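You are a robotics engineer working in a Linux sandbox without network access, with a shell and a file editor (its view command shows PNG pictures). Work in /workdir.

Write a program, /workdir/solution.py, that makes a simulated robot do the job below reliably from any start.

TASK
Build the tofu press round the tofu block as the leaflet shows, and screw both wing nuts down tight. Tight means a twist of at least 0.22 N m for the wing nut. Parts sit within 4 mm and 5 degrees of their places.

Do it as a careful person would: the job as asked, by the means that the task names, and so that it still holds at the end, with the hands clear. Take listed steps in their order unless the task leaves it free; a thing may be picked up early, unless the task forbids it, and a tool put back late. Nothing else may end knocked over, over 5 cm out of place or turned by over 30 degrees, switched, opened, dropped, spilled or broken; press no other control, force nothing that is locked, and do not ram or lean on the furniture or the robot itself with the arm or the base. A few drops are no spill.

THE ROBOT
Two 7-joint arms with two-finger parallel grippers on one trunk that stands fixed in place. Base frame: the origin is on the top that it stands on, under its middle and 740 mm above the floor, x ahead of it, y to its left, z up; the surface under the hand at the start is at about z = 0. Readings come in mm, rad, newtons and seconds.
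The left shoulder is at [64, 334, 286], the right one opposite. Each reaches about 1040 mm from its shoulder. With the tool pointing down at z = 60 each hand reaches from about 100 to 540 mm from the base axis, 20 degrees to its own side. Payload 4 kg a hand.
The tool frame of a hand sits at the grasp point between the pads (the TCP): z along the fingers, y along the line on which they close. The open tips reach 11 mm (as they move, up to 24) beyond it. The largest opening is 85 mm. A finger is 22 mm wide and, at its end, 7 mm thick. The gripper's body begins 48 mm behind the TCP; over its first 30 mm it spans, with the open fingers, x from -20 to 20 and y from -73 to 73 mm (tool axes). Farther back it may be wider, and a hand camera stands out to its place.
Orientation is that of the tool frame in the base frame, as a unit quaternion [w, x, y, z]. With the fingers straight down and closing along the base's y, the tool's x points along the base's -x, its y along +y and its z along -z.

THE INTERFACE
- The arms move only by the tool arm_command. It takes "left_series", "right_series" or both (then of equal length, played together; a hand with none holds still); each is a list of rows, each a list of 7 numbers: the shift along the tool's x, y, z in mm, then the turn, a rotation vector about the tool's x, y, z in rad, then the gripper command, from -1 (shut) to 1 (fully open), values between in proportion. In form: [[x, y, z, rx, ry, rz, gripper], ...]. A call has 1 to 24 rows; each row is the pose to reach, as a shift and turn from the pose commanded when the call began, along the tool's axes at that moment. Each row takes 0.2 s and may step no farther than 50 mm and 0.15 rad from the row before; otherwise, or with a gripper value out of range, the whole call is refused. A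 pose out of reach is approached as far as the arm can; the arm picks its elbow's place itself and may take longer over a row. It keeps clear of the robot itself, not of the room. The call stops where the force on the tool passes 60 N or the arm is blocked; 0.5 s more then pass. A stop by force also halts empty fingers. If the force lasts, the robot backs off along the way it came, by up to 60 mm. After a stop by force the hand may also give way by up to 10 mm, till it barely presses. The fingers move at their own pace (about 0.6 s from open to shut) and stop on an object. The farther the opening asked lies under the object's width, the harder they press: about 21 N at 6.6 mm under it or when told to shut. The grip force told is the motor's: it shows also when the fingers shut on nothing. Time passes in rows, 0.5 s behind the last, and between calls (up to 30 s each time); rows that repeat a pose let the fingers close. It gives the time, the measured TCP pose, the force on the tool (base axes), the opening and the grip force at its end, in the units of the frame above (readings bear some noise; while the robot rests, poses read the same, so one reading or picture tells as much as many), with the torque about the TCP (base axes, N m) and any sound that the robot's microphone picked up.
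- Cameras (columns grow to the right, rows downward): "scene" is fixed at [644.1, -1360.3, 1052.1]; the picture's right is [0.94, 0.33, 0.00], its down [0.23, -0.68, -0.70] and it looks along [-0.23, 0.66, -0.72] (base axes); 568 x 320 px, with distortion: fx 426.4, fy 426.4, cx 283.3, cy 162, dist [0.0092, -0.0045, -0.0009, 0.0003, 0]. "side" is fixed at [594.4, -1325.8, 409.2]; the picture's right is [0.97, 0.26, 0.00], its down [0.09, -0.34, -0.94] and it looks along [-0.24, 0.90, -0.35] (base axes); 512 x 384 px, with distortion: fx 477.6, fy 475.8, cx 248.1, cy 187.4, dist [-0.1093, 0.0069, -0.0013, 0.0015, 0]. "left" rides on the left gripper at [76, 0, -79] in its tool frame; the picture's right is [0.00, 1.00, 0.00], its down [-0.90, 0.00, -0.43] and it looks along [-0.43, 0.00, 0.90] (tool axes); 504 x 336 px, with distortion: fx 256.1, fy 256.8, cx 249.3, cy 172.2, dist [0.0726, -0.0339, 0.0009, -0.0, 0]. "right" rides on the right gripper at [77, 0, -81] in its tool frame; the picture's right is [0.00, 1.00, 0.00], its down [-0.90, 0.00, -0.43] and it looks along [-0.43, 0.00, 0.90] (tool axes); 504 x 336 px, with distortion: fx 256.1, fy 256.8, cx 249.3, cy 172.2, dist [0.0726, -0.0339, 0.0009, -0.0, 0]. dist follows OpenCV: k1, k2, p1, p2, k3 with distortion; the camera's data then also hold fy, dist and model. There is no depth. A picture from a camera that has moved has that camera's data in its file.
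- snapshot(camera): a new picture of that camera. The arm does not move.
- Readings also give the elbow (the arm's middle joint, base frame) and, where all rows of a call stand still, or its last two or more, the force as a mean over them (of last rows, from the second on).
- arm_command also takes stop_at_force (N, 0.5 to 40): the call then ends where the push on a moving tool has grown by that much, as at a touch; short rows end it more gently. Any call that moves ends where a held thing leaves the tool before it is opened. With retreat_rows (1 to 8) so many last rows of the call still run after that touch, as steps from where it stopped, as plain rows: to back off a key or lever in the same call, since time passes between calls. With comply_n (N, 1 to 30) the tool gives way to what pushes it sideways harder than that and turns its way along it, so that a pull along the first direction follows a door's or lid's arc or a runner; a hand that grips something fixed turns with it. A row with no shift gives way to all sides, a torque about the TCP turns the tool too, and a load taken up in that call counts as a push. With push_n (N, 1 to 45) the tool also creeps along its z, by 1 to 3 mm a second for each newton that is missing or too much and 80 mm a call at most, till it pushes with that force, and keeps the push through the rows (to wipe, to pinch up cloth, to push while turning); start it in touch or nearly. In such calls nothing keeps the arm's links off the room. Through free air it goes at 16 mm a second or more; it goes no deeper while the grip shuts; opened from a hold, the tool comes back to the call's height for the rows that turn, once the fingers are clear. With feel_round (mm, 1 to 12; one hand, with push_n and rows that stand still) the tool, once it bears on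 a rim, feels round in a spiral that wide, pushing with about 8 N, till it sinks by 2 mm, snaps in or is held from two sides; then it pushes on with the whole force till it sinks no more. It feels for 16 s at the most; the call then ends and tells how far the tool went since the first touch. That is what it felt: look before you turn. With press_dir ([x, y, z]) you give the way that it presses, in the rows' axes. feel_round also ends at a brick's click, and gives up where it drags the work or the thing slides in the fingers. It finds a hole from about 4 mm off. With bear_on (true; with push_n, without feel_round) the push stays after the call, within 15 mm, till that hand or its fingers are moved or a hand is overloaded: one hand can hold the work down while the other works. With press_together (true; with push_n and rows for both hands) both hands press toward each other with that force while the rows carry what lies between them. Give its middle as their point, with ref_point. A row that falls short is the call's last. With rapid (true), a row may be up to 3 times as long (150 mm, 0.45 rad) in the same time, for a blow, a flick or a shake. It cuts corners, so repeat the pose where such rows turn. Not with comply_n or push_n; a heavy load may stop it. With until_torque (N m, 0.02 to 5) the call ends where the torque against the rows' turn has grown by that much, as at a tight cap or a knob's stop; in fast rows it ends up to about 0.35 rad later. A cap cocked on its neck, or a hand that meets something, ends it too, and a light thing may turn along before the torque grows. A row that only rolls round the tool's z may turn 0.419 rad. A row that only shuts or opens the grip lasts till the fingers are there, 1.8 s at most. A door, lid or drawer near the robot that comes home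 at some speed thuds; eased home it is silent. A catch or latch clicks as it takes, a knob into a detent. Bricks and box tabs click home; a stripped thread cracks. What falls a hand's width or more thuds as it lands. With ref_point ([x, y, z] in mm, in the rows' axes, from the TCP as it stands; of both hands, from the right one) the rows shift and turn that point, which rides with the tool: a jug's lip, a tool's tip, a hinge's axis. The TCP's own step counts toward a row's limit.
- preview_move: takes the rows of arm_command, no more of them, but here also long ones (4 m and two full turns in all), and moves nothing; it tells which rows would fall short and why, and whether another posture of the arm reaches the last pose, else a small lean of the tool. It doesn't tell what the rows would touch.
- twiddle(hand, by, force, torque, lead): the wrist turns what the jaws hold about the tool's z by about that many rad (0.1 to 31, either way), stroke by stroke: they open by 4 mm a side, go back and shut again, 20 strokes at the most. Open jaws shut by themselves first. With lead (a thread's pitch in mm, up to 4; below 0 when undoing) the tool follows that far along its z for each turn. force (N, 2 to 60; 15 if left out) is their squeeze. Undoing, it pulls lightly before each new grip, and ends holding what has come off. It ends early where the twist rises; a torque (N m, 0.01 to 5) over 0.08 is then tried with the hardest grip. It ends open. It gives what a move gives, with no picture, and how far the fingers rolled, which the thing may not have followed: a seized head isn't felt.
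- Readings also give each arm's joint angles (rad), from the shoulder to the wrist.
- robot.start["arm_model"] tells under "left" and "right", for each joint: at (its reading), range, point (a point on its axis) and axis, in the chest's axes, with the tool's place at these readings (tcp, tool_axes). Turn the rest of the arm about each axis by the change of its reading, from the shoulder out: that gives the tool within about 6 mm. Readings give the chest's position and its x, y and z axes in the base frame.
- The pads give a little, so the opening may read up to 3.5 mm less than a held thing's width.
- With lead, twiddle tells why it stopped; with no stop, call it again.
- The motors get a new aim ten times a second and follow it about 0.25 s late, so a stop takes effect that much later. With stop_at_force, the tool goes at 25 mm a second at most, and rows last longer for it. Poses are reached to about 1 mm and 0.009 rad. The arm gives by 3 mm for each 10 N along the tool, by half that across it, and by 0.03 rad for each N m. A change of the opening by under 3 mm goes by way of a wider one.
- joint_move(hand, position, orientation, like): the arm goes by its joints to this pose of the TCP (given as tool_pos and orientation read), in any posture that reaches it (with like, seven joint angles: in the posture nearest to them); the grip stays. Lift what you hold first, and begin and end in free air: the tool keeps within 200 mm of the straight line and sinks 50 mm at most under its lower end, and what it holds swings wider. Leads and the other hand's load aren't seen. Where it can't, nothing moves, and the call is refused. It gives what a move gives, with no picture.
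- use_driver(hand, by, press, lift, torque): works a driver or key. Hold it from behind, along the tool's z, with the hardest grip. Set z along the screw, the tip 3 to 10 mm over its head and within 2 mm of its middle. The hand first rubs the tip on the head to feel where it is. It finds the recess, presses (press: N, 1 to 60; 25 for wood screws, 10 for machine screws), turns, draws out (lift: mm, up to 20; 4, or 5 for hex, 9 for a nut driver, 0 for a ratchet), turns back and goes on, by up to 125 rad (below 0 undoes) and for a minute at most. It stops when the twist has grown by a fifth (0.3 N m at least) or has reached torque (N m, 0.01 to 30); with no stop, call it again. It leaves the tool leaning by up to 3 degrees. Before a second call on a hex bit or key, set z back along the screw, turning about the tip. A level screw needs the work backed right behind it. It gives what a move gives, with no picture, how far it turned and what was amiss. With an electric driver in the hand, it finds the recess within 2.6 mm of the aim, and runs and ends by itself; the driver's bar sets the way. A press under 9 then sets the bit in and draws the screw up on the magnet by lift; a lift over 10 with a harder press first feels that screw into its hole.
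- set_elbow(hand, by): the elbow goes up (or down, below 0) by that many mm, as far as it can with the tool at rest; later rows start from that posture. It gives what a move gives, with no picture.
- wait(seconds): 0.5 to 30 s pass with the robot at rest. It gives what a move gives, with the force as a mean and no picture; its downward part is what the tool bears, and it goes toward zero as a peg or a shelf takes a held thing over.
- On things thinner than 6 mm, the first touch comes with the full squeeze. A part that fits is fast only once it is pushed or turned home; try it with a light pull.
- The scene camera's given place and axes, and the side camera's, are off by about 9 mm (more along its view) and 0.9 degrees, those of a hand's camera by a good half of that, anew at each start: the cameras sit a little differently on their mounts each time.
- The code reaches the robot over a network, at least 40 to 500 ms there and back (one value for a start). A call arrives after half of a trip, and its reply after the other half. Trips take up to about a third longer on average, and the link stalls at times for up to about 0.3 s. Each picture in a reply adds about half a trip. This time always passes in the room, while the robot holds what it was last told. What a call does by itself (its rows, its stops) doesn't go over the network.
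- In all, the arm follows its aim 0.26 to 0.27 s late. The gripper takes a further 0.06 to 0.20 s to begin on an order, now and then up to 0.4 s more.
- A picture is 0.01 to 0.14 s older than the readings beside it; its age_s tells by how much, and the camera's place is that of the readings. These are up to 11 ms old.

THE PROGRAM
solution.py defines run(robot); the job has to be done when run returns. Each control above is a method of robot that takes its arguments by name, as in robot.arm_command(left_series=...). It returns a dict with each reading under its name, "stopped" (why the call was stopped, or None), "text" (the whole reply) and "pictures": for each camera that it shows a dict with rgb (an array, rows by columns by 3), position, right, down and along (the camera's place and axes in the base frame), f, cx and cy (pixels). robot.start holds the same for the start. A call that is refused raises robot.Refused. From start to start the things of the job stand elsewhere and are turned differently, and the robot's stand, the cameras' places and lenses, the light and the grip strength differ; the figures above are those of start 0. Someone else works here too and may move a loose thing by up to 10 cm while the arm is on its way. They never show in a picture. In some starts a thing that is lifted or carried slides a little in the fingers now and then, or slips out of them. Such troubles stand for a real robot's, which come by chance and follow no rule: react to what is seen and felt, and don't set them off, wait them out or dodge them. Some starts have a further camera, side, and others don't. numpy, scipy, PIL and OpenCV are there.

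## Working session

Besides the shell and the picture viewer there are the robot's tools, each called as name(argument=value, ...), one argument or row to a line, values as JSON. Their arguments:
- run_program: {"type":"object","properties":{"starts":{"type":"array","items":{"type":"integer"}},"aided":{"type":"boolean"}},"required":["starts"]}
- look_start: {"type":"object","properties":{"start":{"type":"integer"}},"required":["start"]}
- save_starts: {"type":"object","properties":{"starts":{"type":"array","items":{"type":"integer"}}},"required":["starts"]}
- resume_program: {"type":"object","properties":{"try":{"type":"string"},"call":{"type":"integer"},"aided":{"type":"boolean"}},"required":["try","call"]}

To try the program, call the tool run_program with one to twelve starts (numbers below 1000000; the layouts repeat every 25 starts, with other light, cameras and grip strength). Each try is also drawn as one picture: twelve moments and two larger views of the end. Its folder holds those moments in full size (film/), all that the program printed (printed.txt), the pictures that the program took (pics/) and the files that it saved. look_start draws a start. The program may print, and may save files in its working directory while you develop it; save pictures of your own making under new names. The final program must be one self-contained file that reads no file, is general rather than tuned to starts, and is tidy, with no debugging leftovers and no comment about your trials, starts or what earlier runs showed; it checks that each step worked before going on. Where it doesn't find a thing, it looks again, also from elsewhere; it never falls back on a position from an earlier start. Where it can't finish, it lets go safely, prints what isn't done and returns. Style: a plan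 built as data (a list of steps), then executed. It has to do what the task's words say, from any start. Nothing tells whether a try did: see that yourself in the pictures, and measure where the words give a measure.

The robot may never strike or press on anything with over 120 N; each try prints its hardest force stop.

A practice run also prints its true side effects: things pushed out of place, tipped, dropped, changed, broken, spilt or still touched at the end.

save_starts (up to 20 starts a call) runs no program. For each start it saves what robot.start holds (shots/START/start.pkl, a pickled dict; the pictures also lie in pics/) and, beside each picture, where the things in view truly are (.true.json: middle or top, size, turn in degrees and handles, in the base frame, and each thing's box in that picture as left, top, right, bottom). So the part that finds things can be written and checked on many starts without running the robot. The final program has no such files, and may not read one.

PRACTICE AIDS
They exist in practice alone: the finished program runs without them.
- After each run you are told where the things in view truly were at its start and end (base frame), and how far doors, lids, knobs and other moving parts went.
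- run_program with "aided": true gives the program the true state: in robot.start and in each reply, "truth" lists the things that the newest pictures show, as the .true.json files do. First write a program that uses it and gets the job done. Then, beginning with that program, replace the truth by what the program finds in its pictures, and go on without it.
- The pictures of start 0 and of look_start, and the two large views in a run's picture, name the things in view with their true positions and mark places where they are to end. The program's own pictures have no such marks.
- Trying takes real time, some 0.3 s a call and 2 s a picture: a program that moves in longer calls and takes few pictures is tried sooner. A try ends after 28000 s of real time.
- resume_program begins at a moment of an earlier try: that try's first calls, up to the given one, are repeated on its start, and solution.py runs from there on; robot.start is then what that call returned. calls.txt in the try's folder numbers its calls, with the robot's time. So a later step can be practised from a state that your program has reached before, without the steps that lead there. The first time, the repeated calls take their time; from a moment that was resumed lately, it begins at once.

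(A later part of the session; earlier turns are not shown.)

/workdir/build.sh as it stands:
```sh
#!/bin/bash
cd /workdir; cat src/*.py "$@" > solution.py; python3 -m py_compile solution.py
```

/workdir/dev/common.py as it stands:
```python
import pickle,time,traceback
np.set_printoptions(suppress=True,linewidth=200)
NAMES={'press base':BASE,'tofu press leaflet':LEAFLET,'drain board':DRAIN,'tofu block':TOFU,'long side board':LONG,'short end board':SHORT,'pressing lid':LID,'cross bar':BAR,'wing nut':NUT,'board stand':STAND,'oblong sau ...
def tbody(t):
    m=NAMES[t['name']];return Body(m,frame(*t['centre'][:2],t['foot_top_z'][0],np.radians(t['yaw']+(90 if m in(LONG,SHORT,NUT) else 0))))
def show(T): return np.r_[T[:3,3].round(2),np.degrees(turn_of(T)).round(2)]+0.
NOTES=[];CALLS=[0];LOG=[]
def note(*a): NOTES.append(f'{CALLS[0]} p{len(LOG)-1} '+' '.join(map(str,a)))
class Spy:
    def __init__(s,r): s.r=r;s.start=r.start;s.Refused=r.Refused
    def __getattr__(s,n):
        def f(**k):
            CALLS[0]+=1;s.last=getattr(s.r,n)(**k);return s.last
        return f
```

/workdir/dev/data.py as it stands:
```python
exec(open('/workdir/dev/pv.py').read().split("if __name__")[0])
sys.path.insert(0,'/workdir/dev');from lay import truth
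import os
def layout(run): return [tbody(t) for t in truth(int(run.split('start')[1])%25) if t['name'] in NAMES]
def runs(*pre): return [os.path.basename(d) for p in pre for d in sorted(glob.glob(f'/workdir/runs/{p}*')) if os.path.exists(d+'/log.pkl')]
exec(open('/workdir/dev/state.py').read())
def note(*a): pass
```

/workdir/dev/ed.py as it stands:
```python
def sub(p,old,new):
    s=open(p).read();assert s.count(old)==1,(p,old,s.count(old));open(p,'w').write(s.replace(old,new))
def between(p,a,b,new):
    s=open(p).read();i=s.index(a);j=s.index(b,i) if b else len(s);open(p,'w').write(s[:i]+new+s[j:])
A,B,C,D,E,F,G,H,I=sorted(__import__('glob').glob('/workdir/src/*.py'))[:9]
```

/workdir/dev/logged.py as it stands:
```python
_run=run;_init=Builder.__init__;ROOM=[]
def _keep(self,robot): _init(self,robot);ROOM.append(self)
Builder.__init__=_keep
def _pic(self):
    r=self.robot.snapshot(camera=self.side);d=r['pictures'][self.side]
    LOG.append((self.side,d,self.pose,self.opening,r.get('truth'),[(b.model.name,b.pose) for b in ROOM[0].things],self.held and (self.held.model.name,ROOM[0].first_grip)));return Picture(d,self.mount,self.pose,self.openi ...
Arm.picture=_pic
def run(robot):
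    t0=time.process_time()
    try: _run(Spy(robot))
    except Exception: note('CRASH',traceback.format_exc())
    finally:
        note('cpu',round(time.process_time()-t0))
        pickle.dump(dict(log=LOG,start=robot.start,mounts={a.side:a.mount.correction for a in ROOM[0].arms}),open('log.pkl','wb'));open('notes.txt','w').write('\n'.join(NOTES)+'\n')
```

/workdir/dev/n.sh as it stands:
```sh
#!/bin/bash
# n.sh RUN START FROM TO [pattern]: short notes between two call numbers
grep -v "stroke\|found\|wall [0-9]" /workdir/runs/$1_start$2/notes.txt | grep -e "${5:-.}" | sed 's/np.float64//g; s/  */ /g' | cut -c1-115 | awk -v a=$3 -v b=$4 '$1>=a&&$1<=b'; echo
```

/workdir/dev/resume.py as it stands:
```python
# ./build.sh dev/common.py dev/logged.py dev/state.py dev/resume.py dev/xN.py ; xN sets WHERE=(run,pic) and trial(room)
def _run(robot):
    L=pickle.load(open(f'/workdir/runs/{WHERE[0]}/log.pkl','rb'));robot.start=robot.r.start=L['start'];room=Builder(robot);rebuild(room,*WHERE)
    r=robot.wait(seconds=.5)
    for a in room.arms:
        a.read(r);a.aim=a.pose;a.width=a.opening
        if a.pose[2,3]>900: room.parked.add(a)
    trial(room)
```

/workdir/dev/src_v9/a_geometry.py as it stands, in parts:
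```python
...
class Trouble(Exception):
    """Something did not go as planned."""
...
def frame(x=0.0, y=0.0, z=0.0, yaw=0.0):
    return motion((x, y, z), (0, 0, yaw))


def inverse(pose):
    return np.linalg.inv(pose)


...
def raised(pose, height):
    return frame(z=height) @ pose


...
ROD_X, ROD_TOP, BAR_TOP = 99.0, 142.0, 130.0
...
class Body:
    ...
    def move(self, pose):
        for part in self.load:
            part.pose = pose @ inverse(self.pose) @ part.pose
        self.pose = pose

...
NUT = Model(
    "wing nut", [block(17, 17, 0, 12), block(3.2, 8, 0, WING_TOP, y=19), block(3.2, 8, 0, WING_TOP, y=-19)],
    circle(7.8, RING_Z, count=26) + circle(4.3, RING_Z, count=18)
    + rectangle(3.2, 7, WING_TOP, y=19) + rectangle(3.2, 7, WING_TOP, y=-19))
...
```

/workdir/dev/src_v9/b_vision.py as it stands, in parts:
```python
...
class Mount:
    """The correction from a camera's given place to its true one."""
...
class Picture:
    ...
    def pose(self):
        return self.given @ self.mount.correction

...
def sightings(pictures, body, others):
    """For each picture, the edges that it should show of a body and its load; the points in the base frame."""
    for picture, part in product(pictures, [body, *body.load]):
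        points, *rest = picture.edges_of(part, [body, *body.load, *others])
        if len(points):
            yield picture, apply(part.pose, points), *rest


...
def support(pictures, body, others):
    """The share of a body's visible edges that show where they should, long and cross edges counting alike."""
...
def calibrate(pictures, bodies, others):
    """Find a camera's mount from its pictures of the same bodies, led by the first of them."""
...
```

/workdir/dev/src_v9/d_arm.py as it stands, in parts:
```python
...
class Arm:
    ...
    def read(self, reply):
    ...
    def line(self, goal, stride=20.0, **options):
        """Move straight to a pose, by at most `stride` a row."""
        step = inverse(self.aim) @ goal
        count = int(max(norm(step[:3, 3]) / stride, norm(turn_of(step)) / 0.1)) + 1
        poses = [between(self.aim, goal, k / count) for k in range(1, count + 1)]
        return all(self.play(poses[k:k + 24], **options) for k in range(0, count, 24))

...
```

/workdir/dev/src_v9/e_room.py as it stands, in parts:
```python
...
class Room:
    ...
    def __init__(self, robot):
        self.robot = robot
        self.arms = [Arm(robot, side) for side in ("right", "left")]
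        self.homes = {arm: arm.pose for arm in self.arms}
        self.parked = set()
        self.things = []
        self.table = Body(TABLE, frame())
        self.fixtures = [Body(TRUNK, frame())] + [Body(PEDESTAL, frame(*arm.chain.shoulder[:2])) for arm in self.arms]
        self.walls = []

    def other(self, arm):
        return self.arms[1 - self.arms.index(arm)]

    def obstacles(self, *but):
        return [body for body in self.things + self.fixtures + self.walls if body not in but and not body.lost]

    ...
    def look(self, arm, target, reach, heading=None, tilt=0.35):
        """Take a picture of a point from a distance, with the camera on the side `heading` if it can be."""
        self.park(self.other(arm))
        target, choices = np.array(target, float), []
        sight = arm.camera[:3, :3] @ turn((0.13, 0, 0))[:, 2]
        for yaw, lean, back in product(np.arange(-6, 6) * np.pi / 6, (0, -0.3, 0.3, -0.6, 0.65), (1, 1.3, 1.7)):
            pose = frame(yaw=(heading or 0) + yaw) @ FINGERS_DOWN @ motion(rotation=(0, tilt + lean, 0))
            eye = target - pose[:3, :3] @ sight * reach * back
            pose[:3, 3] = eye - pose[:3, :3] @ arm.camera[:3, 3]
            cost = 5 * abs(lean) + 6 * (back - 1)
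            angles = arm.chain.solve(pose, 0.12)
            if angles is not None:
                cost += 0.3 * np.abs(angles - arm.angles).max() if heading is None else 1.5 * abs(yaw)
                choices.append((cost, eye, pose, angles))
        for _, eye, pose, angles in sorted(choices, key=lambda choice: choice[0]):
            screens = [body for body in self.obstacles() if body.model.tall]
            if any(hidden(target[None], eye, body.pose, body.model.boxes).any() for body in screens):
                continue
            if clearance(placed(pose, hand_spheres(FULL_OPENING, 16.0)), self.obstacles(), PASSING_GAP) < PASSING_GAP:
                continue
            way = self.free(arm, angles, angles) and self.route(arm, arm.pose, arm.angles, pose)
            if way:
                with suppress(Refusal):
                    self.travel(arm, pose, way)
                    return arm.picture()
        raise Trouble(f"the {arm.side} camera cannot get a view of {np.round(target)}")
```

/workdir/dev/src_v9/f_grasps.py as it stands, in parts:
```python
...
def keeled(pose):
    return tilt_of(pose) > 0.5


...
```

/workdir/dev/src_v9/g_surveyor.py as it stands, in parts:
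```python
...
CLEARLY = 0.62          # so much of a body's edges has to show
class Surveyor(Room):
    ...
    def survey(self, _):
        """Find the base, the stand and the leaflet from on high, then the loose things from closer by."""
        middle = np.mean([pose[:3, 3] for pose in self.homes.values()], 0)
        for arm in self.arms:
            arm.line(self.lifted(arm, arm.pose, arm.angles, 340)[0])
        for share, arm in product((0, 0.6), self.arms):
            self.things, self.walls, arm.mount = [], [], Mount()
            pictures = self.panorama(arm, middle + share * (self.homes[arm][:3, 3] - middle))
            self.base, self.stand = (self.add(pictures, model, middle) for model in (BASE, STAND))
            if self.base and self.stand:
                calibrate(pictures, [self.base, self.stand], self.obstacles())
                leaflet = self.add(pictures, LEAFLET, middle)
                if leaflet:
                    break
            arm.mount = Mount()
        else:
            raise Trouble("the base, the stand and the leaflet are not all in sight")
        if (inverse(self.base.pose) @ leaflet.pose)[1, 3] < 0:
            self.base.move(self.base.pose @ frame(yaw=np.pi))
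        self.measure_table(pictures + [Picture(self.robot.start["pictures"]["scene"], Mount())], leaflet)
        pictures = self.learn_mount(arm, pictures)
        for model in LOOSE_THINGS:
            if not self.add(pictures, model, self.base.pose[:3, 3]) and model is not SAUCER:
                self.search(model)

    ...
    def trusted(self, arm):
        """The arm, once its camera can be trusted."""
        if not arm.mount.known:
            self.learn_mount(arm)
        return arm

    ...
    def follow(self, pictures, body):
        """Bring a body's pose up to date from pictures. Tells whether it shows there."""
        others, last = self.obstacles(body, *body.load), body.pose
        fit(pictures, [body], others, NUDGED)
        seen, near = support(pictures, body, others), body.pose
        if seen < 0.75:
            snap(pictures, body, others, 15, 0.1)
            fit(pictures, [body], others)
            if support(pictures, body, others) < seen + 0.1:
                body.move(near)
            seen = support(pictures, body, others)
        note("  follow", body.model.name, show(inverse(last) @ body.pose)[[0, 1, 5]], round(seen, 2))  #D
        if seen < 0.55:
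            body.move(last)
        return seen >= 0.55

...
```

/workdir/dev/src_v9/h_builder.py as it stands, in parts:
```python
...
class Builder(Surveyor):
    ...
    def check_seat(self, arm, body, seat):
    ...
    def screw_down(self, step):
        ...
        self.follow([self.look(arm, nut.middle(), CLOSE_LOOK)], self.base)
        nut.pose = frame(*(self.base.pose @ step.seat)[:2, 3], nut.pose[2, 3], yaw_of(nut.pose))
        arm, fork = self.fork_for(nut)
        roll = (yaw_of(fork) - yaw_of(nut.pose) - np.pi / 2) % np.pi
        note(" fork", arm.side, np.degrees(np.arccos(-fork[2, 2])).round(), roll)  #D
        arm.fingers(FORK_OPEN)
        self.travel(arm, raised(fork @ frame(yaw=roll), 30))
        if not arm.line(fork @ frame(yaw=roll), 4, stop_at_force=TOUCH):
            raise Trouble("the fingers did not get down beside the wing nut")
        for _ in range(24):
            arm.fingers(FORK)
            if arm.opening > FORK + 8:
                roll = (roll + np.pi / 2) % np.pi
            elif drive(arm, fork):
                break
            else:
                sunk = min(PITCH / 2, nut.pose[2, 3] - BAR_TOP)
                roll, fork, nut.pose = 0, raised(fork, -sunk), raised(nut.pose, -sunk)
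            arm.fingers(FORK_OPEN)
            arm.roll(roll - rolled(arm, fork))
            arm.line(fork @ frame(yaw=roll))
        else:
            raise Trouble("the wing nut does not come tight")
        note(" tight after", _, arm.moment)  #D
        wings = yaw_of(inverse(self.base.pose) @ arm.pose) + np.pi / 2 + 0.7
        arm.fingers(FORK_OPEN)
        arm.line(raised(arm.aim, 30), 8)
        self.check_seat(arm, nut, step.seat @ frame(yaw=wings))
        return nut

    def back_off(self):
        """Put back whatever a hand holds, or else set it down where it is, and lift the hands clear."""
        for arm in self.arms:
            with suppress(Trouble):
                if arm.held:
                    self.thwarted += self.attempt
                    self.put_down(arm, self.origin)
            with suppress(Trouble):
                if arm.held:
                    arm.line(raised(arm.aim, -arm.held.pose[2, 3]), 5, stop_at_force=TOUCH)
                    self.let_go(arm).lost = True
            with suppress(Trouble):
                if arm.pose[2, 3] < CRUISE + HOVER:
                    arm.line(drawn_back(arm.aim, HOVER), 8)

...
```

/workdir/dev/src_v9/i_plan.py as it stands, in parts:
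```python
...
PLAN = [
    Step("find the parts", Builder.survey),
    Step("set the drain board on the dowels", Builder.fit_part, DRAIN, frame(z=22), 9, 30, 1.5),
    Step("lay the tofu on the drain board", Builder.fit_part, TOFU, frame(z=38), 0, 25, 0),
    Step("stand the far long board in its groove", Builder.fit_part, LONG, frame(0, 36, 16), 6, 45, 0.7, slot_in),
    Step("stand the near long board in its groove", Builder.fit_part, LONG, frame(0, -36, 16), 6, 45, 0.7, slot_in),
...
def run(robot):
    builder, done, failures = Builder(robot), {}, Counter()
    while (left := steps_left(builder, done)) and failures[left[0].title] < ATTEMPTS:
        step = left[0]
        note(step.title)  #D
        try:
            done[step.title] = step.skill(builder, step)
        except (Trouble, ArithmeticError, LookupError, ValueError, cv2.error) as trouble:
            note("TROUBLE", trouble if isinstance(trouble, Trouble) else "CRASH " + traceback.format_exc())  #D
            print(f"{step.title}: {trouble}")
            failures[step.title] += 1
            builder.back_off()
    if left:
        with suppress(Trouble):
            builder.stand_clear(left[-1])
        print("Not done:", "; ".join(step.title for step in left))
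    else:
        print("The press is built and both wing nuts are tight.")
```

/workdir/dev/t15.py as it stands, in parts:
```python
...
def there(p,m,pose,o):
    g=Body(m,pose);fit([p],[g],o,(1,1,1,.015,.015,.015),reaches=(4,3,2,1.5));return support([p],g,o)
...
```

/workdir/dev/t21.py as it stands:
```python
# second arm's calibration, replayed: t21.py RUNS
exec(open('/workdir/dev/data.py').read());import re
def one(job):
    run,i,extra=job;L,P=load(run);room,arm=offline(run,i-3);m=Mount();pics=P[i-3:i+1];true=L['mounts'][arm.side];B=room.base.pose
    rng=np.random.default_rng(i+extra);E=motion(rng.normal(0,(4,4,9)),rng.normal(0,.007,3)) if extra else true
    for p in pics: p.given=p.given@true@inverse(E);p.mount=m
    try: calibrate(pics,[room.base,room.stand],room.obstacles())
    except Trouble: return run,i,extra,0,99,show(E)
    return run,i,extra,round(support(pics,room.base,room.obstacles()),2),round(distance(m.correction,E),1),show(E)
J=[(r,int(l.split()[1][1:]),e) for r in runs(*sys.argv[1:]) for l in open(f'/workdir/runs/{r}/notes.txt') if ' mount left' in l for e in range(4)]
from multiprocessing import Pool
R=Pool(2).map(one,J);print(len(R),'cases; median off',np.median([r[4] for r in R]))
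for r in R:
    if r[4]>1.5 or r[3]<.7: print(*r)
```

```bash
cd /workdir && cat > /tmp/e.py <<'EOF'
exec(open('/workdir/dev/ed.py').read())
between(G,"""        calibrate(pictures, [self.base, self.stand], self.obstacles())
        note(" mount\"""","    def trusted(self",'''        agreed = self.reconcile(pictures, arm.mount)
        note(" mount", arm.side, show(arm.mount.correction), show(self.base.pose), support(pictures, self.base, self.obstacles()))  #D
        if not agreed:
            arm.mount = Mount()
            raise Trouble(f"the pictures of the {arm.side} camera do not agree")
        return pictures

    def reconcile(self, pictures, mount):
        """Calibrate a mount, from several first guesses if need be. Tells whether the pictures then agree."""
        def assume(correction, base, stand):
            mount.correction = correction
            self.base.move(base)
            self.stand.move(stand)

        first = best = mount.correction, self.base.pose, self.stand.pose
        agreement = CLEARLY
        for depth in (0, 14, -14):
            assume(first[0] @ frame(z=depth), *first[1:])
            with suppress(Trouble):
                calibrate(pictures, [self.base, self.stand], self.obstacles())
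                if (seen := support(pictures, self.base, self.obstacles())) > agreement:
                    agreement, best = seen, (mount.correction, self.base.pose, self.stand.pose)
            if agreement > 0.78:
                break
        assume(*best)
        return best is not first

''')
sub(G,'''        """Bring a body's pose up to date from pictures. Tells whether it shows there."""
        others, last = self.obstacles(body, *body.load), body.pose
''','''        """Bring a body's pose up to date from pictures. Tells whether it shows there, or else is hidden there."""
        others, last = self.obstacles(body, *body.load), body.pose
        if sum(len(points) for _, points, *_ in sightings(pictures, body, others)) < 25:
            note("NOTE hidden", body.model.name)  #D
            return True
''')
sub(E,"""        self.walls = []

    def other""","""        self.walls = []
        self.veer = 0.0         # views are taken from this much farther round than asked

    def other""")
sub(E,"frame(yaw=(heading or 0) + yaw)","frame(yaw=(heading or 0) + self.veer + yaw)")
sub(H,'''    def back_off(self):
''','''    def vary(self, failures):
        """Go about a step with other grasps and from other views once it has failed more than once."""
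        self.veer = 0.7 * max(failures - 1, 0)
        self.thwarted += self.attempt * (failures > 1)
        self.attempt = []

    def back_off(self):
''')
sub(I,"""        note(step.title)  #D
""","""        note(step.title)  #D
        builder.vary(failures[step.title])
""")
sub(H,"""            raise Trouble("the fingers did not get down beside the wing nut")
""","""            nut.lost = True
            raise Trouble("the fingers did not get down beside the wing nut")
""")
sub(H,"""            raise Trouble("the wing nut does not come tight")
""","""            nut.lost = True
            raise Trouble("the wing nut does not come tight")
""")
sub(H,"""        arm.line(raised(arm.aim, 30), 8)
        self.check_seat(""","""        arm.line(raised(arm.aim, 30), 8)
        if nut.pose[2, 3] > BAR_TOP + 4:
            raise Trouble("the wing nut jams before it is down")
        self.check_seat(""")
EOF
python3 /tmp/e.py; python3 - <<'EOF'
s=open('/workdir/dev/t21.py').read()
s=s.replace("""    try: calibrate(pics,[room.base,room.stand],room.obstacles())
    except Trouble: return run,i,extra,0,99,show(E)""","""    if not room.reconcile(pics,m): return run,i,extra,0,99,show(E)""").replace("default_rng(i+extra)","default_rng(int(run[9:])*9+extra)").replace("(4,4,9)","(5,5,13)")
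open('/workdir/dev/t21.py','w').write(s)
EOF
cat runs/02[3789]_*/notes.txt runs/03[46]*/notes.txt | grep " mount " | sed 's/.*mount [a-z]* \[//; s/\].*//' | python3 -c "
import sys,numpy as np;A=np.loadtxt(sys.stdin);print(len(A),A.std(0).round(2),abs(A).max(0))"; time OMP_NUM_THREADS=1 python3 dev/t21.py 028 034 036
```

```text
115 [3.08 3.2  5.82 0.33 0.33 0.28] [ 8.21  8.59 18.3   1.02  0.96  0.7 ]
100 cases; median off 0.0
real	3m40.488s
user	6m52.216s
sys	0m8.304s
```

```bash
cd /workdir && cat > dev/x8.py <<'EOF'
# is a nut found again on its rod?
WHERE=('029_start330',121)
def trial(room):
    bad=[b for b in room.things if b.model is NUT and keeled(b.pose)][0];room.tries[bad]=99
    put,screw=PLAN[9:11]
    nut=put.skill(room,put)
    for k,steps in enumerate(([put],[put],[put,screw],[put],[put,screw])):
        nut.lost=True;room.vary(k)
        for s in steps:
            try: note(s.title);s.skill(room,s);note('NOTE ok',show(inverse(room.base.pose)@nut.pose))
            except Trouble as t: note('TROUBLE',t);room.back_off()
EOF
./build.sh dev/common.py dev/logged.py dev/state.py dev/resume.py dev/x8.py
```

```text
(no output)
```

resume_program(
  try="029_start330",
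  call=606,
  aided=true,
)

```text
start 330: the program ran to its end; ended at 1975 s after 191 calls; force stops 0; side effects: none; picture: runs/037_start330/film.png
truly, at the start (base frame, mm): drain board middle [349.0, 323.0, 8.0], turned 21.0 degrees; tofu block middle [280.0, -441.0, 22.0], turned -7.0 degrees; long side board middle [337.0, -242.0, 43.0], turned -4.0 degrees; long side board middle [385.0, -245.0, 43.0], turned -4.0 degrees; short end board middle [241.0, -236.0, 40.0], turned -4.0 degrees; short end board middle [289.0, -239.0, 40.0], turned -4.0 degrees; pressing lid middle [246.0, -17.0, 20.0], turned -93.0 degrees; cross bar middle [117.0, 85.0, 8.0], turned 179.0 degrees; wing nut middle [128.0, -78.0, 11.0], turned 153.0 degrees; wing nut middle [489.0, -28.0, 11.0], turned 112.0 degrees; board stand middle [313.0, -240.0, 8.0], turned -94.0 degrees; tofu press leaflet middle [632.0, -27.0, 133.0], turned -86.0 degrees; press base middle [370.0, 0.0, 71.0], turned -90.0 degrees; oblong saucer middle [280.0, -441.0, 5.0], turned -4.0 degrees
truly, at the end (base frame, mm): long side board middle [333.0, 0.0, 53.0], turned -1.0 degrees; long side board middle [405.0, 0.0, 53.0], turned -1.0 degrees; short end board middle [368.0, -61.0, 56.0], turned 89.0 degrees; short end board middle [370.0, 61.0, 56.0], turned -91.0 degrees; pressing lid middle [368.0, 0.0, 94.0], turned -91.0 degrees; cross bar middle [370.0, 0.0, 122.0], turned 89.0 degrees; wing nut middle [368.0, -99.0, 140.0], turned 145.0 degrees; wing nut middle [452.0, -42.0, 11.0], turned 88.0 degrees; board stand middle [312.0, -240.0, 8.0], turned -94.0 degrees; press base middle [369.0, 0.0, 71.0], turned -91.0 degrees; tofu press leaflet middle [632.0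, -27.0, 133.0], turned -86.0 degrees; oblong saucer middle [280.0, -441.0, 5.0], turned -4.0 degrees
```

```bash
cd /workdir && dev/n.sh 037 330 0 999 'NOTE\|TROUBLE\|CRASH\|tight\|twists' | cut -c1-130; ./build.sh dev/common.py dev/logged.py; OMP_NUM_THREADS=1 timeout 500 python3 dev/fake.py 0 25 2>&1 | awk '{printf "%s:%s ", $1, $2}'; cp -r src dev/src_v10
```

```text
35 p8 NOTE fallen wing nut [369.85 -99.26 136.94] 1 1.77 0.87
41 p11 NOTE fallen wing nut [370.08 -99.28 136.99] 0 1.84 0.91
41 p11 NOTE ok [ 99.09 0.1 137.14 0. 0. 0.54]
47 p14 NOTE fallen wing nut [369.95 -99.5 136.8 ] 1 1.74 0.84
53 p17 NOTE fallen wing nut [370.2 -99.25 136.72] 0 1.86 0.89
53 p17 NOTE ok [ 99.19 0.14 136.95 0. 0. -179.59]
59 p20 NOTE fallen wing nut [370.31 -99.46 136.66] 1 1.72 0.81
65 p23 NOTE fallen wing nut [370.2 -99.33 136.89] 1 1.87 0.87
65 p23 NOTE ok [ 99.32 0.29 137.04 0. 0. 0.12]
65 p23 screw the first wing nut down tight
146 p24 twists [(0.01), (0.0), (0.04), (0.12), (0.19), (0.29), (0.3), (0.37), (0.41), (0.49)] [-1.6 1.8 -2.7] 24.8
146 p24 tight after 13 [ 0.01 -0.01 0.49]
150 p25 NOTE ok [ 99.33 0.32 130. 0. 0. -26.95]
157 p28 NOTE fallen wing nut [369.12 -99.43 129.56] 0 1.81 0.88
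163 p31 NOTE fallen wing nut [369.04 -99.66 129.26] 1 1.64 0.87
163 p31 NOTE ok [ 99.51 0.47 129.48 0. 0. -27.03]
169 p34 NOTE fallen wing nut [368.95 -99.55 129.34] 1 1.67 0.88
175 p37 NOTE fallen wing nut [368.96 -99.32 128.79] 0 1.73 0.89
175 p37 NOTE ok [ 99.21 -0.16 129.25 0. 0. 152.63]
175 p37 screw the first wing nut down tight
187 p38 twists [(0.04), (0.0), (0.12), (0.38), (0.56), (0.63)] [-2.8 -0.1 0. ] 25.7
187 p38 tight after 0 [-0.02 0.04 0.63]
191 p39 NOTE ok [ 99.43 0.36 130. 0. 0. -33.7 ]

0:FAIL 1:FAIL 2:FAIL 3:FAIL 4:FAIL 5:FAIL 6:FAIL 7:FAIL 8:FAIL 9:FAIL 10:FAIL 11:FAIL 12:FAIL 13:FAIL 14:FAIL 15:FAIL 16:FAIL 17:FAIL 18:FAIL 19:FAIL 20:FAIL 21:FAIL 22:FAIL 23:FAIL 24:FAIL 
```

```bash
cd /workdir && OMP_NUM_THREADS=1 timeout 500 python3 dev/fake.py 0 1 2>&1 | cut -c1-400; grep -n "drive\|moment\|until_torque" dev/fake.py | cut -c1-260
```

```text
0 FAIL screw the first wing nut down tight r0 r7 r0 r0 r15 r15 l15 l22 r7 16s {'the wing nut jams before it is down': 4}
51:    def drive(arm,fork): arm.roll(STROKE-rolled(arm,fork));return True
52:    G['drive']=drive;Builder.recognise=lambda*a:True;ok=True
```

```bash
cd /workdir && sed -i '51s/.*/    def drive(arm,fork,n=[0]): arm.roll(STROKE-rolled(arm,fork));n[0]+=1;return n[0]%13==0/' dev/fake.py && OMP_NUM_THREADS=1 timeout 560 python3 dev/fake.py 0 25 2>&1 | awk '{printf "%s:%s ", $1, $2}'
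```

```text
0:ok 1:ok 2:ok 3:ok 4:ok 5:ok 6:ok 7:ok 8:ok 9:ok 10:ok 11:ok 12:ok 13:ok 14:ok 15:ok 16:ok 17:ok 18:ok 19:ok 20:ok 21:ok 22:ok 23:ok 24:ok 
```

run_program(
  starts=[711,802,809,810,811,812,815,817,818,819,820,824],
)

```text
start 711: the program ran to its end; ended at 1201 s after 489 calls; force stops 0; side effects: none; picture: runs/038_start711/film.png
truly, at the start (base frame, mm): drain board middle [172.0, -20.0, 8.0], turned 131.0 degrees; tofu block middle [791.0, -457.0, 18.0], turned 139.0 degrees; long side board middle [576.0, -406.0, 43.0], turned 42.0 degrees; long side board middle [612.0, -374.0, 43.0], turned 42.0 degrees; short end board middle [505.0, -471.0, 40.0], turned 42.0 degrees; short end board middle [540.0, -438.0, 40.0], turned 42.0 degrees; pressing lid middle [283.0, -433.0, 20.0], turned -49.0 degrees; cross bar middle [290.0, -112.0, 8.0], turned 37.0 degrees; wing nut middle [162.0, -311.0, 11.0], turned -72.0 degrees; wing nut middle [284.0, -318.0, 11.0], turned -149.0 degrees; board stand middle [558.0, -422.0, 8.0], turned -48.0 degrees; tofu press leaflet middle [656.0, -170.0, 133.0], turned -38.0 degrees; press base middle [403.0, -233.0, 71.0], turned -45.0 degrees; oblong saucer middle [654.0, -569.0, 5.0], turned 45.0 degrees
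truly, at the end (base frame, mm): drain board middle [403.0, -233.0, 30.0], turned 135.0 degrees; tofu block middle [403.0, -233.0, 56.0], turned 134.0 degrees; long side board middle [428.0, -208.0, 53.0], turned 45.0 degrees; long side board middle [376.0, -258.0, 53.0], turned 45.0 degrees; short end board middle [359.0, -190.0, 56.0], turned 134.0 degrees; short end board middle [445.0, -277.0, 56.0], turned -45.0 degrees; pressing lid middle [402.0, -233.0, 94.0], turned -46.0 degrees; cross bar middle [402.0, -233.0, 122.0], turned 135.0 degrees; wing nut middle [333.0, -163.0, 140.0], turned 138.0 degrees; wing nut middle [472.0, -304.0, 140.0], turned 138.0 degrees
The press is built and both wing nuts are tight.

start 802: the program ran to its end; ended at 1373 s after 521 calls; force stops 0; side effects: none; picture: runs/038_start802/film.png
truly, at the start (base frame, mm): drain board middle [280.0, 259.0, 8.0], turned -161.0 degrees; tofu block middle [350.0, -562.0, 22.0], turned -19.0 degrees; long side board middle [366.0, -351.0, 43.0], turned -4.0 degrees; long side board middle [413.0, -355.0, 43.0], turned -4.0 degrees; short end board middle [270.0, -344.0, 40.0], turned -4.0 degrees; short end board middle [318.0, -348.0, 40.0], turned -4.0 degrees; pressing lid middle [186.0, -337.0, 20.0], turned -94.0 degrees; cross bar middle [339.0, 115.0, 8.0], turned 10.0 degrees; wing nut middle [196.0, -151.0, 11.0], turned -129.0 degrees; wing nut middle [217.0, 4.0, 11.0], turned -166.0 degrees; tofu press leaflet middle [580.0, -64.0, 133.0], turned -92.0 degrees; press base middle [370.0, -100.0, 71.0], turned -90.0 degrees; oblong saucer middle [350.0, -562.0, 5.0], turned -16.0 degrees; board stand middle [342.0, -349.0, 8.0], turned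 -94.0 degrees
truly, at the end (base frame, mm): drain board middle [370.0, -99.0, 30.0], turned 90.0 degrees; tofu block middle [370.0, -99.0, 56.0], turned 90.0 degrees; long side board middle [405.0, -100.0, 53.0], turned 0.0 degrees; long side board middle [333.0, -99.0, 53.0], turned 0.0 degrees; short end board middle [369.0, -39.0, 56.0], turned 90.0 degrees; short end board middle [369.0, -161.0, 56.0], turned -90.0 degrees; pressing lid middle [370.0, -99.0, 94.0], turned -90.0 degrees; cross bar middle [369.0, -100.0, 122.0], turned -90.0 degrees; wing nut middle [370.0, -199.0, 140.0], turned -147.0 degrees; wing nut middle [370.0, -1.0, 140.0], turned 154.0 degrees
put the second wing nut on its rod: the wing nut does not show under the hand
The press is built and both wing nuts are tight.

start 809: the program ran to its end; ended at 1345 s after 561 calls; force stops 0; side effects: none; picture: runs/038_start809/film.png
truly, at the start (base frame, mm): drain board middle [107.0, -94.0, 8.0], turned -120.0 degrees; tofu block middle [763.0, -616.0, 18.0], turned 67.0 degrees; long side board middle [553.0, -411.0, 43.0], turned 47.0 degrees; long side board middle [586.0, -377.0, 43.0], turned 47.0 degrees; short end board middle [487.0, -481.0, 40.0], turned 47.0 degrees; short end board middle [520.0, -446.0, 40.0], turned 47.0 degrees; pressing lid middle [325.0, -410.0, 20.0], turned 48.0 degrees; cross bar middle [248.0, -129.0, 8.0], turned 47.0 degrees; wing nut middle [295.0, -289.0, 11.0], turned 129.0 degrees; wing nut middle [203.0, -296.0, 11.0], turned 77.0 degrees; tofu press leaflet middle [587.0, -113.0, 133.0], turned -45.0 degrees; board stand middle [537.0, -429.0, 8.0], turned -43.0 degrees; oblong saucer middle [654.0, -569.0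, 5.0], turned 45.0 degrees; press base middle [403.0, -233.0, 71.0], turned -45.0 degrees
truly, at the end (base frame, mm): drain board middle [403.0, -233.0, 30.0], turned 135.0 degrees; tofu block middle [402.0, -232.0, 56.0], turned 135.0 degrees; long side board middle [376.0, -259.0, 53.0], turned 45.0 degrees; long side board middle [428.0, -208.0, 53.0], turned 45.0 degrees; short end board middle [359.0, -190.0, 56.0], turned 135.0 degrees; short end board middle [445.0, -276.0, 56.0], turned 135.0 degrees; pressing lid middle [401.0, -232.0, 94.0], turned -45.0 degrees; cross bar middle [402.0, -233.0, 122.0], turned 135.0 degrees; wing nut middle [473.0, -303.0, 140.0], turned 109.0 degrees; wing nut middle [333.0, -163.0, 140.0], turned 20.0 degrees
The press is built and both wing nuts are tight.

start 810: the program ran to its end; ended at 1123 s after 510 calls; force stops 0; side effects: none; picture: runs/038_start810/film.png
truly, at the start (base frame, mm): drain board middle [239.0, 39.0, 8.0], turned 50.0 degrees; tofu block middle [734.0, -558.0, 22.0], turned 59.0 degrees; long side board middle [585.0, -410.0, 43.0], turned 46.0 degrees; long side board middle [618.0, -375.0, 43.0], turned 46.0 degrees; short end board middle [518.0, -479.0, 40.0], turned 46.0 degrees; short end board middle [551.0, -444.0, 40.0], turned 46.0 degrees; pressing lid middle [341.0, -489.0, 20.0], turned 121.0 degrees; cross bar middle [281.0, -111.0, 8.0], turned 48.0 degrees; wing nut middle [165.0, -224.0, 11.0], turned 81.0 degrees; wing nut middle [242.0, -347.0, 11.0], turned 63.0 degrees; tofu press leaflet middle [640.0, -110.0, 133.0], turned -44.0 degrees; board stand middle [568.0, -427.0, 8.0], turned -44.0 degrees; press base middle [403.0,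 -233.0, 71.0], turned -45.0 degrees; oblong saucer middle [734.0, -558.0, 5.0], turned 62.0 degrees
truly, at the end (base frame, mm): drain board middle [403.0, -233.0, 30.0], turned -45.0 degrees; tofu block middle [402.0, -233.0, 56.0], turned 135.0 degrees; long side board middle [377.0, -258.0, 53.0], turned 44.0 degrees; long side board middle [428.0, -208.0, 53.0], turned 44.0 degrees; short end board middle [360.0, -189.0, 56.0], turned 135.0 degrees; short end board middle [446.0, -276.0, 56.0], turned -45.0 degrees; pressing lid middle [403.0, -234.0, 94.0], turned 135.0 degrees; cross bar middle [403.0, -232.0, 122.0], turned 135.0 degrees; wing nut middle [333.0, -163.0, 140.0], turned 47.0 degrees; wing nut middle [473.0, -303.0, 140.0], turned -72.0 degrees
The press is built and both wing nuts are tight.

start 811: the program ran to its end; ended at 1129 s after 487 calls; force stops 0; side effects: none; picture: runs/038_start811/film.png
truly, at the start (base frame, mm): drain board middle [172.0, -20.0, 8.0], turned 131.0 degrees; tofu block middle [791.0, -457.0, 18.0], turned 139.0 degrees; long side board middle [576.0, -406.0, 43.0], turned 42.0 degrees; long side board middle [612.0, -374.0, 43.0], turned 42.0 degrees; short end board middle [505.0, -471.0, 40.0], turned 42.0 degrees; short end board middle [541.0, -438.0, 40.0], turned 42.0 degrees; pressing lid middle [283.0, -433.0, 20.0], turned -49.0 degrees; cross bar middle [290.0, -111.0, 8.0], turned 37.0 degrees; wing nut middle [162.0, -311.0, 11.0], turned -72.0 degrees; wing nut middle [284.0, -318.0, 11.0], turned -149.0 degrees; tofu press leaflet middle [656.0, -170.0, 133.0], turned -38.0 degrees; board stand middle [558.0, -422.0, 8.0], turned -48.0 degrees; oblong saucer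 middle [654.0, -569.0, 5.0], turned 45.0 degrees; press base middle [403.0, -233.0, 71.0], turned -45.0 degrees
truly, at the end (base frame, mm): drain board middle [403.0, -233.0, 30.0], turned 135.0 degrees; tofu block middle [403.0, -234.0, 56.0], turned 135.0 degrees; long side board middle [428.0, -208.0, 53.0], turned 45.0 degrees; long side board middle [377.0, -259.0, 53.0], turned 45.0 degrees; short end board middle [359.0, -190.0, 56.0], turned 135.0 degrees; short end board middle [446.0, -277.0, 56.0], turned -45.0 degrees; pressing lid middle [401.0, -234.0, 94.0], turned -45.0 degrees; cross bar middle [403.0, -233.0, 122.0], turned 135.0 degrees; wing nut middle [333.0, -164.0, 140.0], turned -164.0 degrees; wing nut middle [473.0, -304.0, 140.0], turned 138.0 degrees
lay the lid on the tofu: the pressing lid does not show under the hand
The press is built and both wing nuts are tight.

start 812: the program ran to its end; ended at 1213 s after 551 calls; force stops 0; side effects: none; picture: runs/038_start812/film.png
truly, at the start (base frame, mm): drain board middle [164.0, -47.0, 8.0], turned 25.0 degrees; tofu block middle [273.0, -583.0, 18.0], turned -111.0 degrees; long side board middle [559.0, -425.0, 43.0], turned 45.0 degrees; long side board middle [593.0, -391.0, 43.0], turned 45.0 degrees; short end board middle [491.0, -493.0, 40.0], turned 45.0 degrees; short end board middle [525.0, -459.0, 40.0], turned 45.0 degrees; pressing lid middle [225.0, -454.0, 20.0], turned 57.0 degrees; cross bar middle [195.0, -184.0, 8.0], turned 50.0 degrees; wing nut middle [443.0, -259.0, 11.0], turned 147.0 degrees; wing nut middle [155.0, -341.0, 11.0], turned -5.0 degrees; tofu press leaflet middle [534.0, -117.0, 133.0], turned -40.0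 degrees; oblong saucer middle [583.0, -640.0, 5.0], turned 45.0 degrees; board stand middle [542.0, -442.0, 8.0], turned -45.0 degrees; press base middle [332.0, -304.0, 71.0], turned -45.0 degrees
truly, at the end (base frame, mm): drain board middle [333.0, -304.0, 30.0], turned -45.0 degrees; tofu block middle [332.0, -304.0, 56.0], turned -46.0 degrees; long side board middle [358.0, -280.0, 53.0], turned 45.0 degrees; long side board middle [307.0, -330.0, 53.0], turned 45.0 degrees; short end board middle [376.0, -348.0, 56.0], turned -45.0 degrees; short end board middle [289.0, -262.0, 56.0], turned 135.0 degrees; pressing lid middle [332.0, -304.0, 94.0], turned 135.0 degrees; cross bar middle [333.0, -304.0, 122.0], turned 135.0 degrees; wing nut middle [402.0, -374.0, 140.0], turned 79.0 degrees; wing nut middle [263.0, -234.0, 140.0], turned -104.0 degrees
put the second wing nut on its rod: the left arm refused a move: it found no way there; nothing moved
put the second wing nut on its rod: the fingers did not close properly on the wing nut
The press is built and both wing nuts are tight.

start 815: the program ran to its end; ended at 1509 s after 548 calls; force stops 0; side effects: none; picture: runs/038_start815/film.png
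truly, at the start (base frame, mm): drain board middle [695.0, 160.0, 8.0], turned -38.0 degrees; tofu block middle [204.0, 79.0, 22.0], turned -90.0 degrees; long side board middle [408.0, -38.0, 43.0], turned -82.0 degrees; long side board middle [415.0, -85.0, 43.0], turned -82.0 degrees; short end board middle [396.0, 57.0, 40.0], turned -82.0 degrees; short end board middle [402.0, 10.0, 40.0], turned -82.0 degrees; pressing lid middle [534.0, 216.0, 20.0], turned -41.0 degrees; cross bar middle [838.0, 15.0, 8.0], turned -72.0 degrees; wing nut middle [841.0, 189.0, 11.0], turned 166.0 degrees; wing nut middle [598.0, 97.0, 11.0], turned -124.0 degrees; tofu press leaflet middle [682.0, -254.0, 133.0], turned 178.0 degrees; press base middle [650.0, -20.0, 71.0], turned -180.0 degrees; board stand middle [405.0, -14.0, 8.0], turned -172.0 degrees; oblong saucer middle [204.0, 79.0, 5.0], turned -87.0 degrees
truly, at the end (base frame, mm): drain board middle [651.0, -20.0, 30.0], turned -1.0 degrees; tofu block middle [651.0, -20.0, 56.0], turned 180.0 degrees; long side board middle [650.0, 16.0, 53.0], turned -91.0 degrees; long side board middle [650.0, -56.0, 53.0], turned -91.0 degrees; short end board middle [711.0, -21.0, 56.0], turned 179.0 degrees; short end board middle [589.0, -19.0, 56.0], turned -1.0 degrees; pressing lid middle [650.0, -21.0, 94.0], turned -1.0 degrees; cross bar middle [651.0, -20.0, 122.0], turned -1.0 degrees; wing nut middle [749.0, -21.0, 140.0], turned 124.0 degrees; wing nut middle [551.0, -19.0, 140.0], turned -119.0 degrees
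stand the near long board in its groove: the long side board slipped out of the fingers
put the second wing nut on its rod: the wing nut slipped out of the fingers
The press is built and both wing nuts are tight.

start 817: the program ran to its end; ended at 1333 s after 543 calls; force stops 0; side effects: none; picture: runs/038_start817/film.png
truly, at the start (base frame, mm): drain board middle [205.0, -40.0, 8.0], turned 63.0 degrees; tofu block middle [649.0, -619.0, 22.0], turned 70.0 degrees; long side board middle [628.0, -337.0, 43.0], turned 44.0 degrees; long side board middle [662.0, -303.0, 43.0], turned 44.0 degrees; short end board middle [559.0, -403.0, 40.0], turned 44.0 degrees; short end board middle [593.0, -370.0, 40.0], turned 44.0 degrees; pressing lid middle [283.0, -376.0, 20.0], turned -111.0 degrees; cross bar middle [284.0, -117.0, 8.0], turned -129.0 degrees; wing nut middle [271.0, -254.0, 11.0], turned -37.0 degrees; wing nut middle [164.0, -310.0, 11.0], turned -156.0 degrees; tofu press leaflet middle [568.0, -11.0, 133.0], turned -46.0 degrees; press base middle [403.0, -233.0, 71.0], turned -45.0 degrees; oblong saucer middle [649.0, -619.0, 5.0], turned 73.0 degrees; board stand middle [610.0, -353.0, 8.0], turned -46.0 degrees
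truly, at the end (base frame, mm): drain board middle [403.0, -234.0, 30.0], turned 135.0 degrees; tofu block middle [403.0, -233.0, 56.0], turned 135.0 degrees; long side board middle [428.0, -208.0, 53.0], turned 45.0 degrees; long side board middle [377.0, -258.0, 53.0], turned 45.0 degrees; short end board middle [446.0, -277.0, 56.0], turned -45.0 degrees; short end board middle [359.0, -190.0, 56.0], turned 135.0 degrees; pressing lid middle [402.0, -232.0, 94.0], turned -45.0 degrees; cross bar middle [403.0, -232.0, 122.0], turned -45.0 degrees; wing nut middle [473.0, -303.0, 140.0], turned 138.0 degrees; wing nut middle [333.0, -163.0, 140.0], turned 167.0 degrees
The press is built and both wing nuts are tight.

start 818: the program ran to its end; ended at 1199 s after 524 calls; force stops 0; side effects: none; picture: runs/038_start818/film.png
truly, at the start (base frame, mm): drain board middle [96.0, -69.0, 8.0], turned -32.0 degrees; tofu block middle [664.0, -610.0, 22.0], turned -115.0 degrees; long side board middle [564.0, -403.0, 43.0], turned 48.0 degrees; long side board middle [596.0, -367.0, 43.0], turned 48.0 degrees; short end board middle [499.0, -474.0, 40.0], turned 48.0 degrees; short end board middle [531.0, -438.0, 40.0], turned 48.0 degrees; pressing lid middle [175.0, -382.0, 20.0], turned -35.0 degrees; cross bar middle [256.0, -127.0, 8.0], turned 34.0 degrees; wing nut middle [344.0, -516.0, 11.0], turned 65.0 degrees; wing nut middle [542.0, -186.0, 11.0], turned 91.0 degrees; tofu press leaflet middle [615.0, -56.0, 133.0], turned -47.0 degrees; press base middle [403.0, -233.0, 71.0], turned -45.0 degrees; board stand middle [547.0, -421.0, 8.0], turned -42.0 degrees; oblong saucer middle [651.0, -623.0, 5.0], turned 64.0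 degrees
truly, at the end (base frame, mm): drain board middle [403.0, -233.0, 30.0], turned 135.0 degrees; tofu block middle [404.0, -232.0, 56.0], turned -45.0 degrees; long side board middle [377.0, -259.0, 53.0], turned 45.0 degrees; long side board middle [428.0, -208.0, 53.0], turned 45.0 degrees; short end board middle [359.0, -190.0, 56.0], turned 135.0 degrees; short end board middle [446.0, -276.0, 56.0], turned -45.0 degrees; pressing lid middle [403.0, -233.0, 94.0], turned -45.0 degrees; cross bar middle [404.0, -233.0, 122.0], turned -45.0 degrees; wing nut middle [333.0, -163.0, 140.0], turned 109.0 degrees; wing nut middle [473.0, -303.0, 140.0], turned 19.0 degrees
The press is built and both wing nuts are tight.

start 819: the program ran to its end; ended at 1429 s after 543 calls; force stops 0; side effects: none; picture: runs/038_start819/film.png
truly, at the start (base frame, mm): drain board middle [339.0, 214.0, 8.0], turned 160.0 degrees; tofu block middle [339.0, -512.0, 18.0], turned 160.0 degrees; long side board middle [385.0, -240.0, 43.0], turned -1.0 degrees; long side board middle [433.0, -242.0, 43.0], turned -1.0 degrees; short end board middle [289.0, -238.0, 40.0], turned -1.0 degrees; short end board middle [337.0, -239.0, 40.0], turned -1.0 degrees; pressing lid middle [179.0, -137.0, 20.0], turned 34.0 degrees; cross bar middle [137.0, 141.0, 8.0], turned -167.0 degrees; wing nut middle [200.0, 250.0, 11.0], turned -114.0 degrees; wing nut middle [265.0, 11.0, 11.0], turned 36.0 degrees; tofu press leaflet middle [589.0, 38.0, 133.0], turned -91.0 degrees; board stand middle [361.0, -240.0, 8.0], turned -91.0 degrees; press base middle [370.0, 0.0, 71.0], turned -90.0 degrees; oblong saucer middle [310.0, -415.0, 5.0], turned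 0.0 degrees
truly, at the end (base frame, mm): drain board middle [370.0, 1.0, 30.0], turned 90.0 degrees; long side board middle [407.0, 1.0, 53.0], turned 0.0 degrees; long side board middle [335.0, 1.0, 53.0], turned 0.0 degrees; short end board middle [371.0, 62.0, 56.0], turned -90.0 degrees; short end board middle [371.0, -61.0, 56.0], turned 90.0 degrees; pressing lid middle [371.0, 2.0, 94.0], turned 90.0 degrees; cross bar middle [371.0, 1.0, 122.0], turned 90.0 degrees; wing nut middle [371.0, 99.0, 140.0], turned -178.0 degrees; wing nut middle [370.0, -99.0, 140.0], turned -25.0 degrees
The press is built and both wing nuts are tight.

start 820: the program ran to its end; ended at 1248 s after 536 calls; force stops 0; side effects: none; picture: runs/038_start820/film.png
truly, at the start (base frame, mm): drain board middle [150.0, -40.0, 8.0], turned -1.0 degrees; tofu block middle [621.0, -750.0, 18.0], turned -150.0 degrees; long side board middle [561.0, -428.0, 43.0], turned 35.0 degrees; long side board middle [600.0, -400.0, 43.0], turned 35.0 degrees; short end board middle [482.0, -484.0, 40.0], turned 35.0 degrees; short end board middle [521.0, -456.0, 40.0], turned 35.0 degrees; pressing lid middle [301.0, -565.0, 20.0], turned 164.0 degrees; cross bar middle [214.0, -173.0, 8.0], turned 39.0 degrees; wing nut middle [203.0, -281.0, 11.0], turned -35.0 degrees; wing nut middle [74.0, -143.0, 11.0], turned 167.0 degrees; tofu press leaflet middle [560.0, -112.0, 133.0], turned -39.0 degrees; board stand middle [541.0, -442.0, 8.0], turned -55.0 degrees; press base middle [368.0, -269.0, 71.0], turned -45.0 degrees; oblong saucer middle [625.0, -660.0, 5.0], turned 17.0 degrees
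truly, at the end (base frame, mm): drain board middle [367.0, -269.0, 30.0], turned -45.0 degrees; tofu block middle [367.0, -269.0, 56.0], turned -46.0 degrees; long side board middle [393.0, -244.0, 53.0], turned 44.0 degrees; long side board middle [342.0, -295.0, 53.0], turned 44.0 degrees; short end board middle [326.0, -226.0, 56.0], turned -45.0 degrees; short end board middle [410.0, -313.0, 56.0], turned -46.0 degrees; pressing lid middle [368.0, -269.0, 94.0], turned 135.0 degrees; cross bar middle [367.0, -269.0, 122.0], turned 135.0 degrees; wing nut middle [437.0, -340.0, 140.0], turned -14.0 degrees; wing nut middle [298.0, -199.0, 140.0], turned 138.0 degrees
The press is built and both wing nuts are tight.

start 824: the program ran to its end; ended at 1087 s after 476 calls; force stops 0; side effects: none; picture: runs/038_start824/film.png
truly, at the start (base frame, mm): drain board middle [162.0, 20.0, 8.0], turned -130.0 degrees; tofu block middle [585.0, -535.0, 22.0], turned 67.0 degrees; long side board middle [505.0, -320.0, 43.0], turned 44.0 degrees; long side board middle [540.0, -287.0, 43.0], turned 44.0 degrees; short end board middle [436.0, -387.0, 40.0], turned 44.0 degrees; short end board middle [471.0, -354.0, 40.0], turned 44.0 degrees; pressing lid middle [256.0, -231.0, 20.0], turned -90.0 degrees; cross bar middle [233.0, -26.0, 8.0], turned -137.0 degrees; wing nut middle [88.0, -95.0, 11.0], turned 74.0 degrees; wing nut middle [114.0, -202.0, 11.0], turned 144.0 degrees; tofu press leaflet middle [506.0, 89.0, 133.0], turned -42.0 degrees; press base middle [368.0, -127.0, 71.0], turned -45.0 degrees; oblong saucer middle [585.0, -535.0, 5.0], turned 70.0 degrees; board stand middle [488.0, -337.0, 8.0], turned -46.0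 degrees
truly, at the end (base frame, mm): drain board middle [367.0, -127.0, 30.0], turned 135.0 degrees; tofu block middle [368.0, -127.0, 56.0], turned 134.0 degrees; long side board middle [341.0, -152.0, 53.0], turned 44.0 degrees; long side board middle [393.0, -102.0, 53.0], turned 45.0 degrees; short end board middle [323.0, -84.0, 56.0], turned 134.0 degrees; short end board middle [409.0, -171.0, 56.0], turned -45.0 degrees; pressing lid middle [367.0, -126.0, 94.0], turned -46.0 degrees; cross bar middle [368.0, -127.0, 122.0], turned 135.0 degrees; wing nut middle [298.0, -57.0, 140.0], turned 46.0 degrees; wing nut middle [437.0, -198.0, 140.0], turned 169.0 degrees
The press is built and both wing nuts are tight.
```

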